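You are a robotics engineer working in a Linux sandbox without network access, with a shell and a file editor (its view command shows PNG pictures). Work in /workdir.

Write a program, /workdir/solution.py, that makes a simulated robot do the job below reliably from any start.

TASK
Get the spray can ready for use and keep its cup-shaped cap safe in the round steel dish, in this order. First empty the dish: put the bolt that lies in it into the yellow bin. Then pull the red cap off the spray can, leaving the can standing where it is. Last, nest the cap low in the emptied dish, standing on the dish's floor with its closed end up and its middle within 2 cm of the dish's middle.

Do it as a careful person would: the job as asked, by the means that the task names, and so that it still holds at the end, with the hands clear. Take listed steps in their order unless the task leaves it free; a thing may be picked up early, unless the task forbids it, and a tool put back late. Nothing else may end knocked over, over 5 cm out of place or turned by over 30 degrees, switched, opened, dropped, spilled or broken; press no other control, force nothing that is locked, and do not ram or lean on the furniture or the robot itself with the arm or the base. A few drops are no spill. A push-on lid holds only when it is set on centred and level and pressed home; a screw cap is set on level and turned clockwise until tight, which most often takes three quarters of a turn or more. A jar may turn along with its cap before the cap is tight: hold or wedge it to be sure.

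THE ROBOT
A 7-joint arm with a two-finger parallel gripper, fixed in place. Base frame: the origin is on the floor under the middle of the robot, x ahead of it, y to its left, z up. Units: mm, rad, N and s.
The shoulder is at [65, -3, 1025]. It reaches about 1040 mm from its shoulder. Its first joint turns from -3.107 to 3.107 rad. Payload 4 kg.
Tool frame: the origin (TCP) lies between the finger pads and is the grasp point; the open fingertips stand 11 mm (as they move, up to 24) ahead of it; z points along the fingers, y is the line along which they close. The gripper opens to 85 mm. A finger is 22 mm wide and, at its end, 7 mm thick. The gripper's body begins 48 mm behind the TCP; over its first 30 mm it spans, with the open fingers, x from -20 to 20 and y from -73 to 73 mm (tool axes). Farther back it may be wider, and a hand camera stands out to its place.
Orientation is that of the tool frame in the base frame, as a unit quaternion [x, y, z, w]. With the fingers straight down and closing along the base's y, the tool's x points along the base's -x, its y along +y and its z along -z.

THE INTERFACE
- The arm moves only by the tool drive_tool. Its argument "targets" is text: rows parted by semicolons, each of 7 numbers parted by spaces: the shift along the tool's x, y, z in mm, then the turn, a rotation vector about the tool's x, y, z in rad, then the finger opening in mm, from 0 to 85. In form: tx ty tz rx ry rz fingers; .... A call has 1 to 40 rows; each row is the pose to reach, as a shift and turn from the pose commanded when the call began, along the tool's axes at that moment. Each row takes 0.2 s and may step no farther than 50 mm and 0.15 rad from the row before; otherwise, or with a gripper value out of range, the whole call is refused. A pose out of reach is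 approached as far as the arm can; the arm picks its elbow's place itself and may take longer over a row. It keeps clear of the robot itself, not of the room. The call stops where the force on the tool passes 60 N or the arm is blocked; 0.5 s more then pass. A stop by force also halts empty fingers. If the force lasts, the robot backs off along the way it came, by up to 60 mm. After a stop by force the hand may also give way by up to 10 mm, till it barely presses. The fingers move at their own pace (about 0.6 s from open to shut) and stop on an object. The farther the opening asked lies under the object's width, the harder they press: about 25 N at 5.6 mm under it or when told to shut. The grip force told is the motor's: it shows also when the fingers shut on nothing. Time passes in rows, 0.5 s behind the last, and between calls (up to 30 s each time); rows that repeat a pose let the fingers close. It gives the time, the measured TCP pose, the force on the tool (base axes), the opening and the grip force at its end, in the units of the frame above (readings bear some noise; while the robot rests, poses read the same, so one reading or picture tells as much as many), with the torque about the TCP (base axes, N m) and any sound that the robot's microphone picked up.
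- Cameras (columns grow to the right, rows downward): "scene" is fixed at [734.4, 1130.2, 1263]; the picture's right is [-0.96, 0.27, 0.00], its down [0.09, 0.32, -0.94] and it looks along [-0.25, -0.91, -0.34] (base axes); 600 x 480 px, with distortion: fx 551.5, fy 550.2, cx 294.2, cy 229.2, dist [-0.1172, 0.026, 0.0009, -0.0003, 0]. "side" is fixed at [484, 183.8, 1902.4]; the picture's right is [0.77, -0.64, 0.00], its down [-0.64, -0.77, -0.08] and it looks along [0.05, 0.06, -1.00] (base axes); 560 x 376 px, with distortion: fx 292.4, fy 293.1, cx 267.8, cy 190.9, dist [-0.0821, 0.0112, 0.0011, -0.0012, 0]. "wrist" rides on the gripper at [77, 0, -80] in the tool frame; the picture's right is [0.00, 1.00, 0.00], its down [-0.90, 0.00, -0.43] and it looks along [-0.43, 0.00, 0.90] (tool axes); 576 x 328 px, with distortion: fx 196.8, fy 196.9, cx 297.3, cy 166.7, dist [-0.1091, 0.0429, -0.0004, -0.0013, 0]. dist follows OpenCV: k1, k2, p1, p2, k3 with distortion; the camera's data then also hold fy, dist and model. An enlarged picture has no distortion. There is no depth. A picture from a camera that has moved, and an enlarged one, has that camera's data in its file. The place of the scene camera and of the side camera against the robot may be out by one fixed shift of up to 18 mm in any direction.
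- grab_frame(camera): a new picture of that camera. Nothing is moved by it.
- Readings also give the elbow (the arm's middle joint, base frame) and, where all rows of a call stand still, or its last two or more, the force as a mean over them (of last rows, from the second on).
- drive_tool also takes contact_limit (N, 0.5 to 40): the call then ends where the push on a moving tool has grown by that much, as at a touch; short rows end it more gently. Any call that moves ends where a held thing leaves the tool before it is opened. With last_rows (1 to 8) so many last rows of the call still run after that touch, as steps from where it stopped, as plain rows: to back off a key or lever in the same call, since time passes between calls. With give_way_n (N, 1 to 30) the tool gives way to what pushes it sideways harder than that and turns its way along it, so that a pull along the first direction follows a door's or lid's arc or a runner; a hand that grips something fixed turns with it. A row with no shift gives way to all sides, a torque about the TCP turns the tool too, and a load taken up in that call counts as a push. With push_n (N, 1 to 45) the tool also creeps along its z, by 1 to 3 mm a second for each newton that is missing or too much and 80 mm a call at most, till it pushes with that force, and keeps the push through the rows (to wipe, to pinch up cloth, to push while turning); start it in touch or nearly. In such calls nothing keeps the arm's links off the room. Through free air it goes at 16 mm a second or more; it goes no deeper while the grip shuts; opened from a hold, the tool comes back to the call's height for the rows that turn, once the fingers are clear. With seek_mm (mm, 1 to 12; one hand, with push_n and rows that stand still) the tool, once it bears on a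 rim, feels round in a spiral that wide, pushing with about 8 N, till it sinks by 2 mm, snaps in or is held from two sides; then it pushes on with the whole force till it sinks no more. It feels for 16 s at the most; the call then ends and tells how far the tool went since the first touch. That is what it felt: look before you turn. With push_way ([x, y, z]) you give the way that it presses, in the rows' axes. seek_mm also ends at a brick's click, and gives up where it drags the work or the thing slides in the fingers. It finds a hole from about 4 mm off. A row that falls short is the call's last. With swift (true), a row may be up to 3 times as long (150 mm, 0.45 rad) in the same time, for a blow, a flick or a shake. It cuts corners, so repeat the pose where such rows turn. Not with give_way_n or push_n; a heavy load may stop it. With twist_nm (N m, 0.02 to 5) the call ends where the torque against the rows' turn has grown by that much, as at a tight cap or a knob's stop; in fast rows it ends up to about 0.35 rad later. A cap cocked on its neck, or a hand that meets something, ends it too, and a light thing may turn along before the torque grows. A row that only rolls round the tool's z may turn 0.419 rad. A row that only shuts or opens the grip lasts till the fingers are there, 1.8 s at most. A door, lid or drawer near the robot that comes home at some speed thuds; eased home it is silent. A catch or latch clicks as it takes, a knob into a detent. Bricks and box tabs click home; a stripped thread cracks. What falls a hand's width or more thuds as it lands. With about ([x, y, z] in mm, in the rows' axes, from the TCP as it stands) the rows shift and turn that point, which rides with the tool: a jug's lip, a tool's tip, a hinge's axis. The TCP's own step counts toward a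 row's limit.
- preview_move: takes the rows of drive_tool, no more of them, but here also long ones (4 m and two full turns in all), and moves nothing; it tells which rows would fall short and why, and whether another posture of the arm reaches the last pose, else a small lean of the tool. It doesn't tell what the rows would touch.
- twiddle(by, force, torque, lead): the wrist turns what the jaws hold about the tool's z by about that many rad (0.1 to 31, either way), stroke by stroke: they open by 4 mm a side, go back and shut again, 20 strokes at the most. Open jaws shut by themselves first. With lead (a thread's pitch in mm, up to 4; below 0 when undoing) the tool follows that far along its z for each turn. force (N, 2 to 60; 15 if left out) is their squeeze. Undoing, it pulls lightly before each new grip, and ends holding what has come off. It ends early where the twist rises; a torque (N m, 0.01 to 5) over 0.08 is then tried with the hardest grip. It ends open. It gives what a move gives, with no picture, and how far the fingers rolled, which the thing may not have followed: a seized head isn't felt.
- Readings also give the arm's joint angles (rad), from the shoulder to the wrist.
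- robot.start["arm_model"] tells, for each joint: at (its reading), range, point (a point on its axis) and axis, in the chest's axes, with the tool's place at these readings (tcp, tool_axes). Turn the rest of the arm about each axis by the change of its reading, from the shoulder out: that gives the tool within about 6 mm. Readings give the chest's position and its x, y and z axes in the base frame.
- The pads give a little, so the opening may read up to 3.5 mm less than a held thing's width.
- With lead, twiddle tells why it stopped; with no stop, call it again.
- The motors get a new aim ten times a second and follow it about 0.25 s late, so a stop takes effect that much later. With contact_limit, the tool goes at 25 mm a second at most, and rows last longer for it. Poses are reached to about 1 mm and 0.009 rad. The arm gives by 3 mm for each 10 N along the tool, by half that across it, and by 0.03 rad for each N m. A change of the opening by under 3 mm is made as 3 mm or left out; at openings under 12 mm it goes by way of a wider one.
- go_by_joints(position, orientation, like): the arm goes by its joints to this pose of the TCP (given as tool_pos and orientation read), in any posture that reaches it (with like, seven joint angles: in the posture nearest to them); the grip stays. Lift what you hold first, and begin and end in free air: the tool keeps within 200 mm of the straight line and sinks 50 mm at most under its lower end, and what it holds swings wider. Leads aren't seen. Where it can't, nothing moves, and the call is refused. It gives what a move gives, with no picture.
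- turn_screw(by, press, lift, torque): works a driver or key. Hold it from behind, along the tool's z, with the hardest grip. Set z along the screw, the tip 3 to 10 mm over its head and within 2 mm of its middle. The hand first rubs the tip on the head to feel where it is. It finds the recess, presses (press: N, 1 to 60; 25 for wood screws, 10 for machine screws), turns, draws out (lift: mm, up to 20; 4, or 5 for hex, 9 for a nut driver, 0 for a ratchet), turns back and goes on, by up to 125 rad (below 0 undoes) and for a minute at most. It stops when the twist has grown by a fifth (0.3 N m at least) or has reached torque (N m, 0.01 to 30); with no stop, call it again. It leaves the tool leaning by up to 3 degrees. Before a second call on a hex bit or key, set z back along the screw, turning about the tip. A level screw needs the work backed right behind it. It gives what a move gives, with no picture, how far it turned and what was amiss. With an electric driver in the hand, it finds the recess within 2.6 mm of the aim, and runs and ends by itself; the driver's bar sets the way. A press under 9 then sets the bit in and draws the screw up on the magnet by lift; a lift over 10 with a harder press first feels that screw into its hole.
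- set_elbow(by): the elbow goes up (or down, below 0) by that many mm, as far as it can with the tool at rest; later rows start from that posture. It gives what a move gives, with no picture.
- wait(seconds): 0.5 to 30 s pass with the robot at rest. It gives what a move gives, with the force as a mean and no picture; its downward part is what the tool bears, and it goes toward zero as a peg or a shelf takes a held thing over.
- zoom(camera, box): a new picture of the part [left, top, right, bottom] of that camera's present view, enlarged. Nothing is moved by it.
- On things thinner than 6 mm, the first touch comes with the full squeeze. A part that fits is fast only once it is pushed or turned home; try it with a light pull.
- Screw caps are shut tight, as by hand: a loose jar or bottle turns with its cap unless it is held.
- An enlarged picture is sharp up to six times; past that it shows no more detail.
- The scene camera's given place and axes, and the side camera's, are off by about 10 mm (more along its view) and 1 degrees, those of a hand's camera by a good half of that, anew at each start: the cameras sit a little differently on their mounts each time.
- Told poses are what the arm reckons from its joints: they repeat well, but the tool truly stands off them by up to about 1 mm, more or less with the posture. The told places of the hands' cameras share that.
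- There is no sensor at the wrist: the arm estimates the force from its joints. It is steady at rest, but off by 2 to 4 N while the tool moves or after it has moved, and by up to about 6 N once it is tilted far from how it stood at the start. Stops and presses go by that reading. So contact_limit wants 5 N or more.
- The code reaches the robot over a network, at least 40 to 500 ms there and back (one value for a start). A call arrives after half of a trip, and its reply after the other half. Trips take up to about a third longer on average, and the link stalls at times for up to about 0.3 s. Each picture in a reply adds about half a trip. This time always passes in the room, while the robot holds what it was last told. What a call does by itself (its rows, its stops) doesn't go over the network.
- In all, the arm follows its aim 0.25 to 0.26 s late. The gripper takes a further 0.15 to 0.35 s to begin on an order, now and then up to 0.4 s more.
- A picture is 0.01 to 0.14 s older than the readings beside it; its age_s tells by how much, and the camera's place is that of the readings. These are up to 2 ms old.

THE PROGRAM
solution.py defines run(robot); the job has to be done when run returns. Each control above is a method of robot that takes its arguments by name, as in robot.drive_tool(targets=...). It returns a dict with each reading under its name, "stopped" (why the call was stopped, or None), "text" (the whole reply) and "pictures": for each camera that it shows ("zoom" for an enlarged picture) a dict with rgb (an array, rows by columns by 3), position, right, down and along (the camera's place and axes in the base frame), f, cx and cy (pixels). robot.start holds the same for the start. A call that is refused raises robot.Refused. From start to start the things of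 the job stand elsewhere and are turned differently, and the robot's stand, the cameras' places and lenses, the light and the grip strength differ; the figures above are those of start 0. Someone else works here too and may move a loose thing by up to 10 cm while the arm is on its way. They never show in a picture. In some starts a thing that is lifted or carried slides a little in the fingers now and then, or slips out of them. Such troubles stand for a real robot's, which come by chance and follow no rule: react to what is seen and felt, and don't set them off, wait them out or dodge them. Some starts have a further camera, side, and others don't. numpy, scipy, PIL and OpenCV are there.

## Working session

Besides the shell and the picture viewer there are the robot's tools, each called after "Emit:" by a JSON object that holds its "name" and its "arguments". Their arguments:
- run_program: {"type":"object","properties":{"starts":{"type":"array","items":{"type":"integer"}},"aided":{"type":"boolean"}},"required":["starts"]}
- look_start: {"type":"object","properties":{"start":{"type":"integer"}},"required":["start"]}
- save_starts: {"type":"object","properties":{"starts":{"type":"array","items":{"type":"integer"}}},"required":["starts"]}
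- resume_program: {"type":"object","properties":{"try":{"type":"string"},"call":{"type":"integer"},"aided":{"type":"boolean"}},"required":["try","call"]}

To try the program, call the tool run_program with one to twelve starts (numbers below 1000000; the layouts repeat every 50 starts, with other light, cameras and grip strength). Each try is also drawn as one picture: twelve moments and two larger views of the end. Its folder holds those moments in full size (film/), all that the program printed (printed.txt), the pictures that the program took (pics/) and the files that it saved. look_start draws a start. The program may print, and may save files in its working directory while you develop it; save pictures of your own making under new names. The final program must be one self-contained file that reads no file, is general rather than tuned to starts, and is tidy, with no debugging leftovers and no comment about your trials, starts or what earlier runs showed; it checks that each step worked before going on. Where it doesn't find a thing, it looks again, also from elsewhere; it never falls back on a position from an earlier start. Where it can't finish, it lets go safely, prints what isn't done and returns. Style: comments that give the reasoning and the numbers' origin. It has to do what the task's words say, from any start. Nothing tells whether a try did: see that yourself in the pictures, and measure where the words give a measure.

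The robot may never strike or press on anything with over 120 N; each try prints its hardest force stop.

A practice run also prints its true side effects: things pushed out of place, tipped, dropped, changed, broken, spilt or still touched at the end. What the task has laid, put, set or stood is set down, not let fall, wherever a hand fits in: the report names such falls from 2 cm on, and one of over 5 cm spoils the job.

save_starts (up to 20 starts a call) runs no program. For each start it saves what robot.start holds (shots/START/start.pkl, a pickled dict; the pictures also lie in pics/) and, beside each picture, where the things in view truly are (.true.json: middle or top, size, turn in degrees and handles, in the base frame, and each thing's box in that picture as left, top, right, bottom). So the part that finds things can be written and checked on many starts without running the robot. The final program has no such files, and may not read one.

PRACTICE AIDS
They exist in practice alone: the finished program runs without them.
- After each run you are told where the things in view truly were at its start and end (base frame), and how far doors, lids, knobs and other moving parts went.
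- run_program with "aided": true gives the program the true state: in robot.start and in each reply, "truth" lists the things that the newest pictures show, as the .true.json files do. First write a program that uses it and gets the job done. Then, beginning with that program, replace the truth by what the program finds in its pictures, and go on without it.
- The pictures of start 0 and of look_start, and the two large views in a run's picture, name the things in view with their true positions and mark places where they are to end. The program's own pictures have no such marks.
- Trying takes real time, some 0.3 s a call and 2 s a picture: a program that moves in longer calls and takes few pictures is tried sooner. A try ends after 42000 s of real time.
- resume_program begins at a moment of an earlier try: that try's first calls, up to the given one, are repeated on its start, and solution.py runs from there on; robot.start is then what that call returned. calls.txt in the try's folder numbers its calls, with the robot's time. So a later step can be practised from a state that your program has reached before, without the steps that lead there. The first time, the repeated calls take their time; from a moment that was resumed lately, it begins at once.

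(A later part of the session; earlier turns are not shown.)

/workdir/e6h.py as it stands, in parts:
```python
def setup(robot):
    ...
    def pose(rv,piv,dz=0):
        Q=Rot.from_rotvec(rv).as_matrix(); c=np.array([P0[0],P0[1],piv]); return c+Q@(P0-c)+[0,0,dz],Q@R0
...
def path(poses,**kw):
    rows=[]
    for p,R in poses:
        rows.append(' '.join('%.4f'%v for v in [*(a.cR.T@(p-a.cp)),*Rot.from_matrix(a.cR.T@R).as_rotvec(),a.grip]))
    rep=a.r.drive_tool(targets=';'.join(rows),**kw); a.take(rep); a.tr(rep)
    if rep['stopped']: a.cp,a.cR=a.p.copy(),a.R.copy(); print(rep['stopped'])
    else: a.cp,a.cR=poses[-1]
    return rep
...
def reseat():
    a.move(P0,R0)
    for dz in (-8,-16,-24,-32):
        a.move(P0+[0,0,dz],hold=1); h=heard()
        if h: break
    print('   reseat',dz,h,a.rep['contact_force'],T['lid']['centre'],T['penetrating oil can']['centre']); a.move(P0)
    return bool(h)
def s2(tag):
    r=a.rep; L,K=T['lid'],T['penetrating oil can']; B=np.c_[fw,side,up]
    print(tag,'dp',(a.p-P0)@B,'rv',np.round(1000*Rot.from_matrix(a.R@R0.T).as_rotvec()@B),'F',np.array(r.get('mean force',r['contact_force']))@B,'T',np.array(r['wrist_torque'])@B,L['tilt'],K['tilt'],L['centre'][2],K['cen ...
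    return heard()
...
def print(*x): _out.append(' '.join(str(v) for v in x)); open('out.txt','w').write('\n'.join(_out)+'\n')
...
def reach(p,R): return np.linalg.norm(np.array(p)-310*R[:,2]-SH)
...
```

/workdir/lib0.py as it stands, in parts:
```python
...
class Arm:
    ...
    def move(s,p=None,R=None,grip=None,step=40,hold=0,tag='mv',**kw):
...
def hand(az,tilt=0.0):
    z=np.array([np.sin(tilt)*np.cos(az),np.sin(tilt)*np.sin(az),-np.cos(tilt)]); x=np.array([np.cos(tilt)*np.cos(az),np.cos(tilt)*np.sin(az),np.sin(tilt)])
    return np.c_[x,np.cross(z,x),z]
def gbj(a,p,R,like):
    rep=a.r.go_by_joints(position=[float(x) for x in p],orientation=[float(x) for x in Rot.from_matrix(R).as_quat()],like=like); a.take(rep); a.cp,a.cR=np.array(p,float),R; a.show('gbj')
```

```bash
cd /workdir && grep RESULT runs/024_*/out.txt | cut -c10-15,31-
```

```text
start0 o5 v1 G 25 P 12 POP 3 tilt 2  ['pop'] ['pop'] 935.0 1 lifted 943.0 861.0 ['pop']
start0 o5 v2 G 25 P 13 POP 3 tilt 2  ['pop'] ['pop'] 932.0 29 lifted 943.0 861.0 ['pop']
start0 o5 v3 G 25 P 14 POP 4 tilt 3  can z 879.0 ['pop'] ['pop'] 934.0 8 lifted 945.0 861.0 ['pop']
start0 o12 v1 G 25 P 12 POP 4 tilt 2  ['pop'] ['pop'] 934.0 0 lifted 943.0 861.0 ['pop']
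start0 o12 v2 G 25 P 11 POP 4 tilt 2 stopped in row 3: the held thing left the tool; the commanded pose is now the measured one ['pop'] ['pop'] 933.0 35 lifted 941.0 861.0 ['pop']
start0 noreseat
start1 o5 v1 G 27 P 18 POP 5 tilt 3  ['pop'] ['pop'] 932.0 29 lifted 942.0 861.0 ['pop']
start1 noreseat
start2 o5 v1 G 39 P 14 POP 4 tilt 3  ['pop'] ['pop'] 934.0 6 lifted 944.0 861.0 ['pop']
start2 o5 v2 G 39 P 13 POP 4 tilt 2  ['pop'] ['pop'] 932.0 30 lifted 942.0 861.0 ['pop']
start2 noreseat
start3 o5 v1 G 43 P 17 POP 3 tilt 3  ['pop'] ['pop'] 935.0 2 lifted 944.0 861.0 ['pop']
start3 o5 v2 G 43 P 18 POP 3 tilt 2  ['pop'] ['pop'] 932.0 29 lifted 944.0 861.0 ['pop']
start3 o5 v3 G 42 P 18 POP 4 tilt 3  can z 878.0 ['pop'] ['pop'] 932.0 29 lifted 942.0 861.0 ['pop']
start3 noreseat
start4 o5 v1 G 20 P 14 POP 3 tilt 1  ['pop'] ['pop'] 934.0 0 lifted 945.0 861.0 ['pop']
start4 o5 v2 G 20 P 14 POP 4 tilt 2  ['pop'] ['pop'] 932.0 29 lifted 938.0 861.0 ['pop']
start4 noreseat
start5 o5 v1 G 32 P 18 POP 3 tilt 2  ['pop'] ['pop'] 934.0 0 lifted 944.0 861.0 ['pop']
start5 o5 v2 G 32 P 18 --- 5 tilt 7 stopped in row 4: the held thing left the tool; the commanded pose is now the measured one [] [] 933.0 0
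start5 o5 v3 G 31 P 18 --- 5 tilt 7  [] [] 933.0 0
start5 o12 v1 G 32 P 17 --- 3 tilt 2 stopped in row 4: the held thing left the tool; the commanded pose is now the measured one [] [] 933.0 0
start5 o12 v2 G 32 P 19 POP 5 tilt 3  ['pop'] ['pop'] 934.0 27 lifted 940.0 861.0 ['pop']
start5 noreseat
```

```bash
cd /workdir && for k in 1 3 5; do echo == $k; cut -c1-165 runs/024_start$k/out.txt | head -48; done
```

```text
== 1
tilt 35.0 66.0 26.8 [0.469, 0.332, -0.25, 2.087, 0.627, 0.147, -0.606]
base dp [-0.39 -0.31  0.1 ] rv [ 2.  0. -1.] F [ 1.44 -0.91 -1.09] T [-0.29  0.08 -0.21] 0 0 933.0 861.0 66.0 26.8  
start o5 v1 dp [-0.94 -0.25 -0.21] rv [-1.  0.  1.] F [ 1.9  -0.04 -0.23] T [-0.09 -0.13 -0.02] 0 0 933.0 861.0 66.0 26.7  
  k 0 dp [ 1.05  0.31 -3.61] rv [ 1. 20. -5.] F [-3.36 -0.76 18.1 ] T [-0.4  -0.06 -0.19] 0 0 933.0 861.0 65.5 26.1  
  k 1 dp [ 1.95 -1.15 -3.91] rv [-22.  18.   1.] F [-0.65  0.5  18.6 ] T [ 0.24 -0.23  0.08] 1 1 933.0 861.0 65.5 26.8  
  k 2 dp [ 2.02 -4.29 -3.41] rv [-48.  22.   2.] F [ 0.35 -1.89 18.5 ] T [ 0.86 -0.29  0.13] 2 2 934.0 862.0 65.5 26.4  
  k 3 dp [ 2.36 -7.6  -2.91] rv [-74.  25.   8.] F [-0.17 -4.61 18.7 ] T [ 1.17 -0.18  0.13] 4 3 935.0 863.0 66.0 27.0  
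  k 4 dp [ 2.35 -8.24 -3.91] rv [-107.   27.    5.] F [ 1.79 -8.03 17.2 ] T [ 1.1  -0.45  0.07] 4 4 935.0 863.0 67.2 26.0  
  k 5 dp [ 3.17 -6.05 -2.81] rv [-156.   24.    3.] F [ 0.76 -2.72 19.4 ] T [ 1.09 -0.22  0.06] 6 3 935.0 862.0 66.8 26.3 ['heard: pop'] 
  relax dp [ 0.52  0.01 -0.71] rv [-201.   -0.   -3.] F [ 3.14  1.35 -3.8 ] T [ 0.01 -0.19 -0.17] 10 6 937.0 864.0 66.5 26.4  
  open dp [ 0.49 -0.27  0.09] rv [-201.   -0.   -3.] F [ 2.6   0.76 -1.64] T [-0.18 -0.06 -0.22] 29 0 932.0 861.0 85.2 0.1  
   reseat -32 [] [-2.9, -4.3, 33.0] [477.0, 307.0, 937.0] [478.0, 307.0, 863.0]
RESULT o5 v1 G 27 P 18 POP 5 tilt 3  ['pop'] ['pop'] 932.0 29 lifted 942.0 861.0 ['pop']
RESULT noreseat
== 3
tilt 35.0 65.2 42.7 [0.686, 0.637, -0.255, 1.546, 0.4, 0.38, -0.321]
base dp [-0.32  0.55  0.  ] rv [1. 3. 3.] F [-0.11 -2.15  0.37] T [-0.24 -0.14 -0.04] 0 0 933.0 861.0 65.2 42.7  
start o5 v1 dp [-0.32  0.16  0.29] rv [2. 3. 0.] F [ 0.01 -1.4   0.04] T [-0.1  -0.15  0.1 ] 0 0 933.0 861.0 65.2 42.7  
  k 0 dp [1.37 0.27 0.89] rv [-0. 21.  2.] F [-5.23 -1.39 17.7 ] T [-0.32 -0.24 -0.06] 1 1 933.0 861.0 65.2 42.7  
  k 1 dp [ 2.67 -2.34  1.09] rv [-22.  22.   5.] F [-4.14 -2.88 18.9 ] T [ 0.32 -0.11  0.  ] 2 2 934.0 862.0 65.2 42.5  
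  k 2 dp [ 2.97 -5.01  0.89] rv [-50.  24.  10.] F [-1.76 -4.71 17.6 ] T [ 0.63 -0.05  0.01] 2 2 934.0 862.0 65.5 42.8  
  k 3 dp [ 3.45 -6.9   0.69] rv [-84.  29.  10.] F [-1.86 -5.43 16.5 ] T [ 0.94 -0.02  0.19] 4 3 934.0 862.0 65.5 42.9 ['heard: pop'] 
  relax dp [ 0.69 -1.26  1.39] rv [-110.    9.    4.] F [ 1.42 -3.38  2.3 ] T [ 0.15 -0.2  -0.13] 5 5 935.0 863.0 65.5 43.2  
  open dp [0.03 0.12 0.29] rv [-117.   -1.    3.] F [ 1.11 -1.74  0.41] T [-0.27 -0.14 -0.14] 2 1 935.0 861.0 84.8 0.2  
   reseat -24 ['heard: snap'] [-4.6, -4.3, 26.6] [518.0, 503.0, 933.0] [518.0, 502.0, 861.0]
RESULT o5 v1 G 43 P 17 POP 3 tilt 3  ['pop'] ['pop'] 935.0 2 lifted 944.0 861.0 ['pop']
start o5 v2 dp [0.01 0.54 0.29] rv [2. 1. 3.] F [ 0.85 -0.83  0.47] T [-0.12 -0.4   0.03] 0 0 933.0 861.0 65.5 42.7  
  k 0 dp [1.37 0.27 0.29] rv [-5. 21.  3.] F [-4.77  0.34 18.2 ] T [-0.24 -0.31 -0.01] 1 1 933.0 861.0 65.5 43.0  
  k 1 dp [2.38 2.32 0.29] rv [20. 17. -5.] F [-4.79  0.76 18.1 ] T [-0.91 -0.3  -0.01] 1 1 933.0 861.0 65.5 43.0  
  k 2 dp [2.72 3.61 0.19] rv [39. 19. -1.] F [-2.41  1.2  16.7 ] T [-1.26 -0.42 -0.15] 2 2 934.0 862.0 66.1 42.3  
  k 3 dp [ 3.12  5.13 -0.81] rv [83. 21. -5.] F [-1.97  2.   17.  ] T [-1.27 -0.33 -0.09] 2 2 934.0 862.0 66.1 42.4 ['heard: pop'] 
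  more dp [ 3.22  6.9  -0.11] rv [158.  21.  -7.] F [-1.19  4.25 16.9 ] T [-1.43 -0.19 -0.16] 6 5 935.0 863.0 66.4 42.5  
  relax dp [0.44 0.42 0.69] rv [193.   2.  -2.] F [ 1.52 -1.61  2.  ] T [-0.53 -0.16 -0.09] 8 7 935.0 864.0 66.4 43.0  
  open dp [ 0.24  0.2  -0.51] rv [201.   1.  -2.] F [ 0.73 -2.16  0.59] T [-0.31 -0.18 -0.12] 29 0 932.0 861.0 85.1 0.1  
   reseat -24 ['heard: snap'] [-3.8, -3.3, 23.7] [528.0, 516.0, 933.0] [528.0, 516.0, 861.0]
RESULT o5 v2 G 43 P 18 POP 3 tilt 2  ['pop'] ['pop'] 932.0 29 lifted 944.0 861.0 ['pop']
start o5 v3 dp [-0.26  0.24 -0.61] rv [-4. -2.  2.] F [ 0.55 -2.18  0.14] T [-0.24 -0.15 -0.21] 0 0 933.0 861.0 65.5 42.3  
  k 0 dp [ 1.43  0.49 -0.81] rv [-3. 15.  4.] F [-4.62  0.21 17.5 ] T [ 0.05 -0.15 -0.19] 0 0 933.0 861.0 65.5 42.8  
  k 1 dp [ 2.73  2.27 -0.51] rv [15. 16. -2.] F [-1.51 -0.8  16.5 ] T [-1.05 -0.5  -0.24] 1 1 933.0 861.0 65.5 42.7  
  k 2 dp [ 2.93  4.76 -0.21] rv [45. 20. -1.] F [-0.97  1.92 16.9 ] T [-1.36 -0.59 -0.28] 2 2 934.0 862.0 65.5 42.2  
  k 3 dp [3.59 7.78 0.09] rv [72. 18. -5.] F [-0.34  4.3  15.8 ] T [-1.48 -0.5  -0.17] 3 3 934.0 862.0 66.1 43.0  
  k 4 dp [ 3.33  8.54 -0.71] rv [111.  22.  -7.] F [-0.59  4.92 16.4 ] T [-1.73 -0.48 -0.15] 4 3 934.0 863.0 66.4 43.0 ['heard: pop'] 
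  lift dp [ 0.46  0.14 14.59] rv [159.   2.   2.] F [ 0.56 -2.09 -3.3 ] T [-0.36 -0.17 -0.25] 7 6 949.0 878.0 66.4 42.7  
  relax dp [-0.17  0.03  0.19] rv [157.   3.  -1.] F [ 1.08 -1.35 -1.4 ] T [-0.13 -0.18 -0.05] 7 6 935.0 864.0 66.4 42.7  
  open dp [ 0.04 -0.03 -0.51] rv [157.   3.  -1.] F [ 0.61 -1.62  0.36] T [-0.16 -0.11 -0.12] 29 0 932.0 861.0 85.1 0.1  
   reseat -32 [] [-3.8, 1.5, 21.1] [508.0, 525.0, 937.0] [510.0, 526.0, 863.0]
RESULT o5 v3 G 42 P 18 POP 4 tilt 3  can z 878.0 ['pop'] ['pop'] 932.0 29 lifted 942.0 861.0 ['pop']
RESULT noreseat
== 5
tilt 35.0 66.0 31.7 [0.852, 0.62, -0.23, 1.573, 0.38, 0.368, -0.311]
base dp [-0.27 -0.42 -0.1 ] rv [-5. -0.  3.] F [-2.01 -2.3   0.14] T [-0.17  0.49 -0.05] 0 0 933.0 861.0 66.0 31.7  
start o5 v1 dp [-0.02 -0.21  0.39] rv [-3.  3. -0.] F [-2.12 -2.05  0.12] T [-0.1   0.48  0.03] 0 0 933.0 861.0 66.0 31.9  
  k 0 dp [ 0.71 -0.92  0.09] rv [-7. 19. -1.] F [-8.17 -1.03 17.7 ] T [-0.2   0.48  0.03] 0 0 933.0 861.0 66.0 32.3  
  k 1 dp [ 1.79 -2.21  0.19] rv [-19.  19.   7.] F [-6.84 -2.48 16.8 ] T [0.39 0.51 0.15] 1 1 933.0 861.0 66.0 31.8  
  k 2 dp [ 2.79 -4.88  0.49] rv [-49.  17.   7.] F [-5.53 -4.88 15.6 ] T [0.6  0.69 0.14] 2 2 934.0 862.0 66.0 31.6  
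  k 3 dp [ 2.83 -5.74 -0.61] rv [-85.  27.   8.] F [-3.95 -6.85 13.6 ] T [0.56 0.64 0.09] 2 2 934.0 862.0 66.5 31.4 ['heard: pop'] 
  relax dp [-0.23 -0.91 -0.11] rv [-111.    4.    1.] F [-1.42 -3.85  0.4 ] T [-0.07  0.48 -0.12] 4 3 934.0 863.0 66.5 31.6  
  open dp [-0.24 -0.18  0.09] rv [-118.   -1.    0.] F [-2.11 -2.93 -0.83] T [-0.35  0.54 -0.14] 0 0 934.0 861.0 85.1 0.0  
   reseat -24 ['heard: snap'] [-7.4, -5.9, 25.3] [434.0, 562.0, 933.0] [434.0, 561.0, 861.0]
RESULT o5 v1 G 32 P 18 POP 3 tilt 2  ['pop'] ['pop'] 934.0 0 lifted 944.0 861.0 ['pop']
start o5 v2 dp [ 0.04 -0.49  0.59] rv [ 4.  1. -4.] F [-1.9  -2.27  1.05] T [-0.1   0.3   0.26] 0 0 933.0 861.0 65.5 31.9  
  k 0 dp [ 1.4  -0.77  0.39] rv [ 2. 21. -3.] F [-8.45 -2.75 21.1 ] T [-0.19  0.22  0.22] 1 1 933.0 861.0 65.5 31.9  
  k 1 dp [2.1  1.4  0.69] rv [28. 19. -4.] F [-6.39 -2.89 20.  ] T [-0.66  0.25  0.1 ] 1 1 934.0 861.0 65.5 31.9  
  k 2 dp [2.9  3.38 0.79] rv [56. 18. -2.] F [-4.28 -1.64 18.5 ] T [-0.96  0.35 -0.12] 2 2 934.0 862.0 66.0 32.5  
  k 3 dp [3.08 6.6  0.99] rv [85. 21. -7.] F [-4.09  0.86 18.5 ] T [-1.42  0.3  -0.15] 3 3 934.0 863.0 66.5 31.4  
  k 4 dp [3.09 9.93 1.49] rv [109.  22. -10.] F [-4.33  3.99 18.7 ] T [-1.72  0.49 -0.21] 5 5 935.0 863.0 66.5 31.8  
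stopped in row 4: the held thing left the tool; the commanded pose is now the measured one
  k 5 dp [ 2.91 10.4   1.99] rv [152.  27. -14.] F [-3.39 -1.74  0.5 ] T [-0.17  0.57 -0.1 ] 7 7 936.0 864.0 66.5 32.1  stopped in row 4: the held thing left the too
  open dp [ 0.69 -1.14 -0.81] rv [-5.  3.  4.] F [-2.5  -2.08  0.19] T [-0.13  0.43  0.03] 0 0 933.0 861.0 85.1 0.0  
RESULT o5 v2 G 32 P 18 --- 5 tilt 7 stopped in row 4: the held thing left the tool; the commanded pose is now the measured one [] [] 933.0 0
start o5 v3 dp [ 0.7  -1.86 -0.61] rv [-3.  3.  6.] F [-2.46 -2.28 -0.99] T [-0.26  0.46 -0.04] 0 0 933.0 861.0 65.5 31.4  
  k 0 dp [ 2.23 -1.9  -0.81] rv [-5. 20.  7.] F [-8.75 -3.03 16.9 ] T [-0.29  0.43 -0.14] 1 1 933.0 861.0 65.5 32.3  
  k 1 dp [ 3.23 -0.52 -0.51] rv [14. 24. -0.] F [-6.82 -2.26 16.4 ] T [-0.64  0.44 -0.15] 1 1 934.0 861.0 65.5 31.5  
  k 2 dp [ 3.41  2.34 -0.81] rv [46. 23. -2.] F [-4.45 -0.81 15.1 ] T [-1.09  0.41 -0.27] 2 2 934.0 862.0 66.0 31.9  
  k 3 dp [ 3.86  5.98 -0.01] rv [79. 23. -6.] F [-3.77  2.08 16.  ] T [-1.37  0.22 -0.31] 4 4 935.0 863.0 66.0 32.1  
  k 4 dp [4.19 8.5  0.39] rv [99. 22. -9.] F [-3.59  4.58 15.5 ] T [-1.69  0.26 -0.28] 5 5 935.0 863.0 66.0 32.0  
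  k 5 dp [4.94 8.38 1.09] rv [147.  31.  -7.] F [-3.03  4.34 17.1 ] T [-1.42  0.32 -0.16] 7 7 936.0 864.0 66.0 32.2  
  open dp [ 0.42 -1.56 -0.81] rv [1. 6. 4.] F [-2.7  -2.57 -0.5 ] T [-0.35  0.37 -0.05] 0 0 933.0 861.0 85.1 0.1  
RESULT o5 v3 G 31 P 18 --- 5 tilt 7  [] [] 933.0 0
start o12 v1 dp [ 0.4  -1.55 -0.51] rv [-1.  5.  4.] F [-1.12 -2.89 -0.5 ] T [-0.18  0.24 -0.02] 0 0 933.0 861.0 65.5 31.7  
  k 0 dp [ 2.93 -1.87 -0.21] rv [-3. 27.  4.] F [-7.18 -2.62 16.5 ] T [-0.26  0.36 -0.11] 1 1 933.0 861.0 65.5 32.4  
  k 1 dp [ 3.2   0.21 -0.51] rv [19. 27. -0.] F [-7.24 -1.99 15.9 ] T [-0.76  0.49 -0.19] 1 1 934.0 861.0 65.5 31.5  
  k 2 dp [ 3.5   0.85 -1.21] rv [49. 26. -3.] F [-5.88  0.11 15.9 ] T [-1.04  0.47 -0.28] 2 2 934.0 862.0 65.5 32.0  
stopped in row 4: the held thing left the tool; the commanded pose is now the measured one
  k 3 dp [ 3.8   3.16 -1.21] rv [83. 25. -8.] F [-3.47 -1.69  0.3 ] T [-0.17  0.29 -0.01] 2 2 934.0 862.0 66.0 31.8  stopped in row 4: the held thing left the tool; 
  open dp [ 0.22 -0.36 -0.51] rv [-3.  6.  3.] F [-2.67 -1.72 -2.47] T [-0.13  0.55 -0.04] 0 0 933.0 861.0 85.1 0.1  
RESULT o12 v1 G 32 P 17 --- 3 tilt 2 stopped in row 4: the held thing left the tool; the commanded pose is now the measured one [] [] 933.0 0
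start o12 v2 dp [ 0.16 -0.44 -0.31] rv [-4.  5.  4.] F [-2.57 -3.03 -2.01] T [-0.34  0.39  0.02] 1 1 933.0 861.0 65.5 31.7  
  k 0 dp [ 1.72 -0.98 -0.41] rv [-3. 28.  7.] F [-8.72 -3.53 16.6 ] T [-0.26  0.49  0.05] 1 1 933.0 861.0 65.5 32.0  
  k 1 dp [ 2.15  0.06 -0.91] rv [23. 32.  4.] F [-5.88 -1.91 15.4 ] T [-0.64  0.59  0.02] 1 1 934.0 861.0 65.5 31.4  
  k 2 dp [ 3.15  2.15 -0.81] rv [54. 26. -4.] F [-6.12 -0.81 16.3 ] T [-0.95  0.65 -0.15] 2 2 934.0 862.0 65.5 31.2  
  k 3 dp [ 3.46  3.74 -1.41] rv [87. 25. -5.] F [-3.88  1.92 14.3 ] T [-1.16  0.56 -0.07] 3 3 934.0 862.0 66.0 31.7  
  k 4 dp [ 3.05  4.95 -2.01] rv [121.  22.  -1.] F [-4.81  2.51 14.9 ] T [-1.21  0.49 -0.03] 3 3 934.0 862.0 66.5 31.5  
  k 5 dp [ 2.87  6.14 -2.61] rv [156.  22.  -3.] F [-4.53  4.24 14.4 ] T [-1.27  0.49  0.01] 4 3 934.0 863.0 66.5 31.7 ['heard: pop'] 
  more dp [ 3.13  7.64 -2.11] rv [236.  25. -10.] F [-4.86  4.45 15.  ] T [-1.32  0.44 -0.14] 8 7 935.0 864.0 66.7 31.6  
  relax dp [ 0.5  -1.02 -0.31] rv [279.   0.   1.] F [-2.89 -1.34 -1.3 ] T [-0.03  0.52 -0.06] 10 10 937.0 866.0 66.7 31.8  
  open dp [ 0.57 -1.66  0.99] rv [282.   4.   0.] F [-2.27 -2.85 -0.76] T [-0.03  0.47 -0.13] 27 0 934.0 861.0 85.1 1.3  
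```

View /workdir/runs/024_start3/film.png

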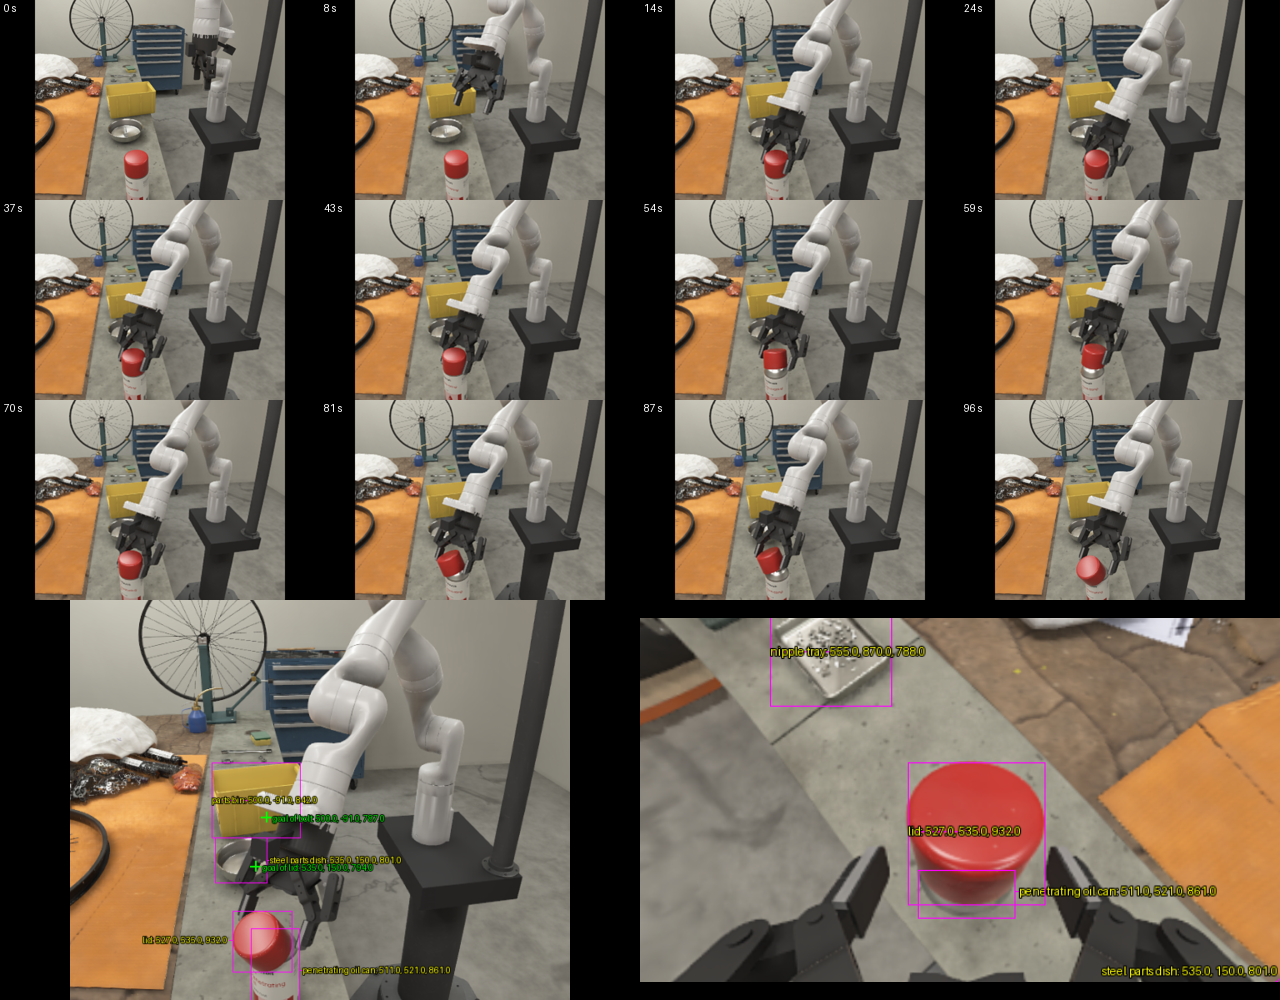

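```bash
cd /workdir && cat > e7h.py <<'EOF'
KAN='penetrating oil can'
snd=[]
_mv=Arm.take
def take(s,rep):
    _mv(s,rep); snd.extend(l[7:] for l in rep.get('text','').split('\n') if l.startswith('heard'))
Arm.take=take
def loose(): 
    s=' '.join(snd); return s.rfind('pop')>s.rfind('snap')
def Rdir():
    o=R0[:,0]*[1,1,0]; return o/np.linalg.norm(o)
def to_can2(robot,tilt=45):
    global P0,R0,side,fw
    setup(robot); tilt=np.radians(tilt)
    C=np.array(T['lid']['centre']); az0=np.arctan2(C[1],C[0]-60)
    for d in np.radians(np.arange(0,91,10)):
        R=hand(az0+d,tilt)
        if reach(C-70*R[:,2],R)>330: break
    W=C-310*R[:,2]
    gbj(a,C-70*R[:,2]+[0,0,30],R,[np.arctan2(W[1],W[0]-60),0.6,0,1.4,0,0.6,0])
    for dd in (60,60):
        C=np.array(T['lid']['centre']); a.move(C-R[:,2]*dd,R,grip=85)
    P0,R0=a.cp.copy(),a.cR.copy(); side=R0[:,1]; fw=np.cross([0,0,1],side)
    print('swing',np.degrees(d),a.rep['joint angles'])
def grip_at(z,out=0,g=0,roll=0):
    global P0
    if a.grip<85: a.move(grip=85,hold=2)
    C=np.array(T['lid']['centre']); C[2]=z; P0=C-Rdir()*out
    a.move(*pose(fw*roll,z),hold=1); a.move(grip=g,hold=3)
def line(out):
    t=np.arccos(-R0[2,2]); s,c=np.sin(t),np.cos(t)
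    return max((out*s-17.7)/c,(-11-out*c)/s),min((11-out*c)/s,(out*s+19)/c)
def after(res):
    global P0
    res+=[str(snd),T['lid']['centre'][2],T['lid']['tilt'],np.round(np.subtract(T['lid']['centre'],T[KAN]['centre'])[:2]).tolist()]
    if T[KAN]['tilt']>20 or T['lid']['tilt']>20: print('RESULT tipped',*res); raise SystemExit
    if loose():
        a.move(P0+[0,0,15],R0); grip_at(940); a.move(P0+[0,0,10],hold=2); res+=['lifted',T['lid']['centre'][2],T[KAN]['centre'][2]]
        P0=np.r_[T[KAN]['centre'][:2],940]; a.move(P0+[0,0,10]); a.move(P0); a.move(grip=85,hold=2); a.move(grip=0,hold=3); reseat()
        if loose(): a.move(P0+[0,0,-45],hold=2); a.move(P0)
    print('RESULT',*res)
    if loose(): print('RESULT noreseat'); raise SystemExit
EOF
cat > e7.py <<'EOF'
def trial(name,C0,out,rho,dz):
    snd.clear(); sg=1 if (np.array(T[KAN]['centre'])-C0)@side>0 else -1
    z=910-np.mean(line(out)); grip_at(z,out,0,sg*rho); s2('start '+name); 
    G=a.rep['grasp_force']; f0=a.rep['contact_force'][2]; t=rho; k=-1; P=0
    q=lambda t,dz=dz: pose(fw*sg*t,z,dz)
    if not loose():
        for k in range(5):
            t=rho+.04*k
            path([q(t),q(t)] if k==0 else [q(t-.03),q(t-.02),q(t-.01),q(t)]); s2(f'  k {k}')
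            if k==0: P=a.rep['contact_force'][2]-f0
            if loose(): break
    res=[name,'G %.0f P %.0f'%(G,P),'POP' if loose() else '---',k,'tilt',T[KAN]['tilt']]
    path([q(t,0),q(t,0)]); path([q((t+rho)/2,0),q(rho,0)]); s2('  relax'); res+=[T[KAN]['tilt']]
    a.move(grip=a.rep['opening']+4,hold=3); s2('  ease'); a.move(grip=85,hold=2); s2('  open')
    after(res)
def run(robot):
    to_can2(robot); C0=np.array(T['lid']['centre'])
    try:
        for out in (13,9):
            for rho in (0.06,0.12):
              for dz in (-8,-16):
                trial(f'o{out} r{rho} dz{dz}',C0,out,rho,dz)
    except SystemExit: pass
    a.move(grip=85,hold=2)
EOF
cat lib0.py e6h.py e7h.py e7.py > solution.py
```

```text
(no output)
```

Emit:
{"name": "run_program", "arguments": {"starts": [0,1,2,3,4,5], "aided": true}}

```text
start 0: the program ran to its end; ended at 144 s after 92 calls; force stops 0; side effects: lubricant can/cap is still touched; picture: runs/025_start0/film.png
truly, at the start (base frame, mm): bolt middle [585.0, 250.0, 803.0], turned -90.0 degrees; parts bin middle [567.0, 26.0, 842.0], turned 123.0 degrees; penetrating oil can middle [620.0, 684.0, 861.0], turned -120.0 degrees; lid middle [620.0, 684.0, 933.0], turned -120.0 degrees; parts dish top [585.0, 250.0, 794.0], turned -90.0 degrees
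truly, at the end (base frame, mm): bolt middle [585.0, 250.0, 803.0], turned -90.0 degrees; parts bin middle [567.0, 26.0, 842.0], turned 123.0 degrees; penetrating oil can middle [614.0, 688.0, 861.0], turned -122.0 degrees; lid middle [614.0, 687.0, 933.0], turned -122.0 degrees; parts dish top [585.0, 250.0, 794.0], turned -90.0 degrees; nipple tray middle [605.0, 970.0, 788.0], turned -90.0 degrees; steel parts dish middle [585.0, 250.0, 801.0], turned -90.0 degrees

start 1: the program ran to its end; ended at 213 s after 135 calls; force stops 0; side effects: none; picture: runs/025_start1/film.png
truly, at the start (base frame, mm): bolt middle [535.0, 150.0, 803.0], turned -90.0 degrees; parts bin middle [462.0, -274.0, 842.0], turned 1.0 degrees; penetrating oil can middle [466.0, 323.0, 861.0], turned 41.0 degrees; lid middle [466.0, 323.0, 933.0], turned 41.0 degrees; parts dish top [535.0, 150.0, 794.0], turned -90.0 degrees
truly, at the end (base frame, mm): bolt middle [535.0, 150.0, 803.0], turned -90.0 degrees; parts bin middle [462.0, -274.0, 842.0], turned 1.0 degrees; penetrating oil can middle [441.0, 327.0, 861.0], turned 43.0 degrees; lid middle [441.0, 327.0, 933.0], turned 19.0 degrees; parts dish top [535.0, 150.0, 794.0], turned -90.0 degrees; steel parts dish middle [535.0, 150.0, 801.0], turned -90.0 degrees

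start 2: the program ran to its end; ended at 140 s after 93 calls; force stops 0; side effects: lubricant can/cap is still touched; picture: runs/025_start2/film.png
truly, at the start (base frame, mm): bolt middle [585.0, 200.0, 803.0], turned -90.0 degrees; parts bin middle [621.0, -24.0, 842.0], turned -179.0 degrees; penetrating oil can middle [604.0, 631.0, 861.0], turned -163.0 degrees; lid middle [604.0, 631.0, 933.0], turned -163.0 degrees; parts dish top [585.0, 200.0, 794.0], turned -90.0 degrees
truly, at the end (base frame, mm): bolt middle [585.0, 200.0, 803.0], turned -90.0 degrees; parts bin middle [621.0, -24.0, 842.0], turned -179.0 degrees; penetrating oil can middle [599.0, 613.0, 863.0], turned -161.0 degrees; lid middle [596.0, 616.0, 934.0], turned -162.0 degrees; parts dish top [585.0, 200.0, 794.0], turned -90.0 degrees; nipple tray middle [605.0, 920.0, 788.0], turned -90.0 degrees; steel parts dish middle [585.0, 200.0, 801.0], turned -90.0 degrees

start 3: the program ran to its end; ended at 143 s after 92 calls; force stops 0; side effects: lubricant can/cap is still touched; picture: runs/025_start3/film.png
truly, at the start (base frame, mm): bolt middle [535.0, 150.0, 803.0], turned -90.0 degrees; parts bin middle [500.0, -91.0, 842.0], turned 98.0 degrees; penetrating oil can middle [511.0, 511.0, 861.0], turned 131.0 degrees; lid middle [511.0, 511.0, 933.0], turned 131.0 degrees; parts dish top [535.0, 150.0, 794.0], turned -90.0 degrees; steel parts dish middle [535.0, 150.0, 801.0], turned -90.0 degrees
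truly, at the end (base frame, mm): bolt middle [535.0, 150.0, 803.0], turned -90.0 degrees; parts bin middle [500.0, -91.0, 842.0], turned 98.0 degrees; penetrating oil can middle [503.0, 505.0, 861.0], turned 130.0 degrees; lid middle [504.0, 505.0, 932.0], turned 129.0 degrees; parts dish top [535.0, 150.0, 794.0], turned -90.0 degrees; steel parts dish middle [535.0, 150.0, 801.0], turned -90.0 degrees; nipple tray middle [555.0, 870.0, 788.0], turned -90.0 degrees

start 4: the program ran to its end; ended at 165 s after 91 calls; force stops 0; side effects: lubricant can/cap is still touched; picture: runs/025_start4/film.png
truly, at the start (base frame, mm): bolt middle [585.0, 200.0, 803.0], turned -90.0 degrees; parts bin middle [567.0, -165.0, 842.0], turned 30.0 degrees; penetrating oil can middle [613.0, 336.0, 861.0], turned 2.0 degrees; lid middle [613.0, 336.0, 933.0], turned 2.0 degrees; parts dish top [585.0, 200.0, 794.0], turned -90.0 degrees
truly, at the end (base frame, mm): bolt middle [585.0, 200.0, 803.0], turned -90.0 degrees; parts bin middle [567.0, -165.0, 842.0], turned 30.0 degrees; penetrating oil can middle [621.0, 336.0, 861.0], turned 3.0 degrees; lid middle [621.0, 336.0, 932.0], turned 2.0 degrees; parts dish top [585.0, 200.0, 794.0], turned -90.0 degrees; steel parts dish middle [585.0, 200.0, 801.0], turned -90.0 degrees

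start 5: the program ran to its end; ended at 170 s after 91 calls; force stops 0; side effects: none; picture: runs/025_start5/film.png
truly, at the start (base frame, mm): bolt middle [485.0, 200.0, 803.0], turned -90.0 degrees; parts bin middle [450.0, -66.0, 842.0], turned -141.0 degrees; penetrating oil can middle [426.0, 566.0, 861.0], turned -36.0 degrees; lid middle [426.0, 566.0, 933.0], turned -36.0 degrees; parts dish top [485.0, 200.0, 794.0], turned -90.0 degrees
truly, at the end (base frame, mm): bolt middle [485.0, 200.0, 803.0], turned -90.0 degrees; parts bin middle [450.0, -66.0, 842.0], turned -141.0 degrees; penetrating oil can middle [421.0, 556.0, 861.0], turned -39.0 degrees; lid middle [422.0, 555.0, 932.0], turned -39.0 degrees; parts dish top [485.0, 200.0, 794.0], turned -90.0 degrees; steel parts dish middle [485.0, 200.0, 801.0], turned -90.0 degrees; nipple tray middle [505.0, 920.0, 788.0], turned -90.0 degrees
```

```bash
cd /workdir && grep -E "RESULT|swing" runs/025_*/out.txt | cut -c10-15,24-
```

```text
start0:swing 0.0 [0.956, 0.88, 0.169, 1.018, -0.258, 0.469, 0.168]
start0:RESULT o13 r0.06 dz-8 G 24 P 6 --- 4 tilt 7 0 [] 933.0 0 [0.0, 0.0]
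start0:RESULT o13 r0.06 dz-16 G 25 P 12 POP 3 tilt 2 3 ['pop', 'snap'] 932.0 0 [0.0, 0.0]
start0:RESULT o13 r0.12 dz-8 G 25 P 8 --- 4 tilt 9 3 [] 932.0 0 [-1.0, 1.0]
start0:RESULT o13 r0.12 dz-16 G 25 P 10 --- 4 tilt 7 3 [] 932.0 0 [0.0, 0.0]
start0:RESULT o9 r0.06 dz-8 G 25 P 7 --- 4 tilt 8 0 [] 932.0 0 [0.0, 0.0]
start0:RESULT o9 r0.06 dz-16 G 24 P 11 --- 4 tilt 5 1 [] 932.0 0 [0.0, 0.0]
start0:RESULT o9 r0.12 dz-8 G 25 P 7 --- 4 tilt 11 3 [] 932.0 0 [0.0, 0.0]
start0:RESULT o9 r0.12 dz-16 G 25 P 12 --- 4 tilt 11 5 [] 933.0 1 [0.0, -1.0]
start1:swing 20.0 [-0.515, 0.433, -1.122, 2.218, -0.55, 0.042, 1.134]
start1:RESULT o13 r0.06 dz-8 G 26 P 18 POP 3 tilt 1 5 ['pop'] 934.0 0 [0.0, 0.0] lifted 944.0 861.0
start1:RESULT o13 r0.06 dz-16 G 27 P 21 --- 4 tilt 1 4 [] 933.0 0 [0.0, 0.0]
start1:RESULT o13 r0.12 dz-8 G 27 P 17 POP 3 tilt 1 4 ['pop'] 934.0 0 [0.0, 1.0] lifted 944.0 861.0
start1:RESULT o13 r0.12 dz-16 G 27 P 22 --- 4 tilt 2 4 [] 933.0 0 [0.0, 0.0]
start1:RESULT o9 r0.06 dz-8 G 27 P 16 POP 2 tilt 1 3 ['pop'] 934.0 0 [0.0, 0.0] lifted 944.0 861.0
start1:RESULT o9 r0.06 dz-16 G 26 P 23 --- 4 tilt 3 2 [] 933.0 0 [0.0, 0.0]
start1:RESULT o9 r0.12 dz-8 G 27 P 17 POP 2 tilt 1 2 ['pop'] 934.0 0 [0.0, 0.0] lifted 944.0 861.0
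start1:RESULT o9 r0.12 dz-16 G 27 P 18 --- 4 tilt 5 1 [] 933.0 0 [0.0, 0.0]
start2:swing 0.0 [0.918, 0.756, 0.117, 1.265, -0.225, 0.346, 0.178]
start2:RESULT o13 r0.06 dz-8 G 38 P 7 --- 4 tilt 7 0 ['pop', 'snap'] 932.0 0 [1.0, 0.0]
start2:RESULT o13 r0.06 dz-16 G 39 P 14 --- 4 tilt 8 2 [] 932.0 0 [0.0, 0.0]
start2:RESULT o13 r0.12 dz-8 G 39 P 8 --- 4 tilt 8 1 [] 932.0 0 [1.0, 0.0]
start2:RESULT o13 r0.12 dz-16 G 39 P 12 --- 4 tilt 9 4 [] 932.0 0 [1.0, 0.0]
start2:RESULT o9 r0.06 dz-8 G 38 P 7 --- 4 tilt 8 2 [] 932.0 0 [0.0, 0.0]
start2:RESULT o9 r0.06 dz-16 G 39 P 14 --- 4 tilt 9 2 [] 932.0 0 [0.0, 0.0]
start2:RESULT o9 r0.12 dz-8 G 38 P 6 --- 4 tilt 11 3 [] 932.0 0 [1.0, 0.0]
start2:RESULT o9 r0.12 dz-16 G 38 P 13 --- 4 tilt 14 7 [] 934.0 3 [-3.0, 3.0]
start3:swing 0.0 [0.813, 0.457, -0.047, 1.838, 0.36, 0.066, -0.351]
start3:RESULT o13 r0.06 dz-8 G 43 P 9 POP 3 tilt 5 0 ['pop', 'snap'] 932.0 0 [0.0, 0.0]
start3:RESULT o13 r0.06 dz-16 G 43 P 17 --- 4 tilt 6 1 [] 932.0 0 [0.0, 0.0]
start3:RESULT o13 r0.12 dz-8 G 43 P 8 --- 4 tilt 10 3 [] 932.0 0 [0.0, 0.0]
start3:RESULT o13 r0.12 dz-16 G 43 P 19 --- 4 tilt 9 3 [] 932.0 0 [0.0, 1.0]
start3:RESULT o9 r0.06 dz-8 G 43 P 9 --- 4 tilt 9 2 [] 932.0 0 [0.0, 0.0]
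start3:RESULT o9 r0.06 dz-16 G 43 P 19 --- 4 tilt 7 2 [] 932.0 0 [0.0, 0.0]
start3:RESULT o9 r0.12 dz-8 G 43 P 8 --- 4 tilt 13 6 [] 933.0 2 [-2.0, 1.0]
start3:RESULT o9 r0.12 dz-16 G 42 P 16 --- 4 tilt 10 4 [] 932.0 0 [1.0, 0.0]
start4:swing 0.0 [0.515, 0.393, -0.035, 1.946, 0.494, 0.023, -0.487]
start4:RESULT o13 r0.06 dz-8 G 20 P 9 POP 2 tilt 1 2 ['pop', 'snap'] 932.0 0 [-1.0, 0.0]
start4:RESULT o13 r0.06 dz-16 G 20 P 15 --- 4 tilt 3 1 [] 932.0 0 [0.0, 1.0]
start4:RESULT o13 r0.12 dz-8 G 20 P 8 --- 4 tilt 7 2 [] 932.0 0 [0.0, 0.0]
start4:RESULT o13 r0.12 dz-16 G 20 P 17 --- 4 tilt 4 2 [] 932.0 0 [0.0, 0.0]
start4:RESULT o9 r0.06 dz-8 G 20 P 9 --- 4 tilt 6 1 [] 932.0 0 [0.0, 0.0]
start4:RESULT o9 r0.06 dz-16 G 20 P 19 --- 4 tilt 3 1 [] 932.0 0 [0.0, 1.0]
start4:RESULT o9 r0.12 dz-8 G 20 P 7 --- 4 tilt 7 3 [] 932.0 0 [0.0, 1.0]
start4:RESULT o9 r0.12 dz-16 G 20 P 12 --- 4 tilt 4 3 [] 932.0 0 [0.0, 0.0]
start5:swing 0.0 [0.948, 0.443, -0.061, 1.864, 0.414, 0.052, -0.4]
start5:RESULT o13 r0.06 dz-8 G 32 P 8 POP 2 tilt 2 1 ['pop', 'snap'] 932.0 0 [0.0, 0.0]
start5:RESULT o13 r0.06 dz-16 G 32 P 18 POP 4 tilt 4 3 ['pop', 'snap'] 932.0 0 [1.0, 0.0]
start5:RESULT o13 r0.12 dz-8 G 31 P 9 --- 4 tilt 8 1 [] 932.0 0 [1.0, -1.0]
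start5:RESULT o13 r0.12 dz-16 G 32 P 19 --- 4 tilt 4 2 [] 932.0 0 [0.0, -1.0]
start5:RESULT o9 r0.06 dz-8 G 31 P 8 --- 4 tilt 8 1 [] 932.0 0 [0.0, 0.0]
start5:RESULT o9 r0.06 dz-16 G 31 P 17 --- 4 tilt 4 2 [] 932.0 0 [0.0, 0.0]
start5:RESULT o9 r0.12 dz-8 G 32 P 9 --- 4 tilt 9 2 [] 932.0 0 [0.0, -1.0]
start5:RESULT o9 r0.12 dz-16 G 32 P 18 --- 4 tilt 7 1 [] 932.0 0 [1.0, -1.0]
```

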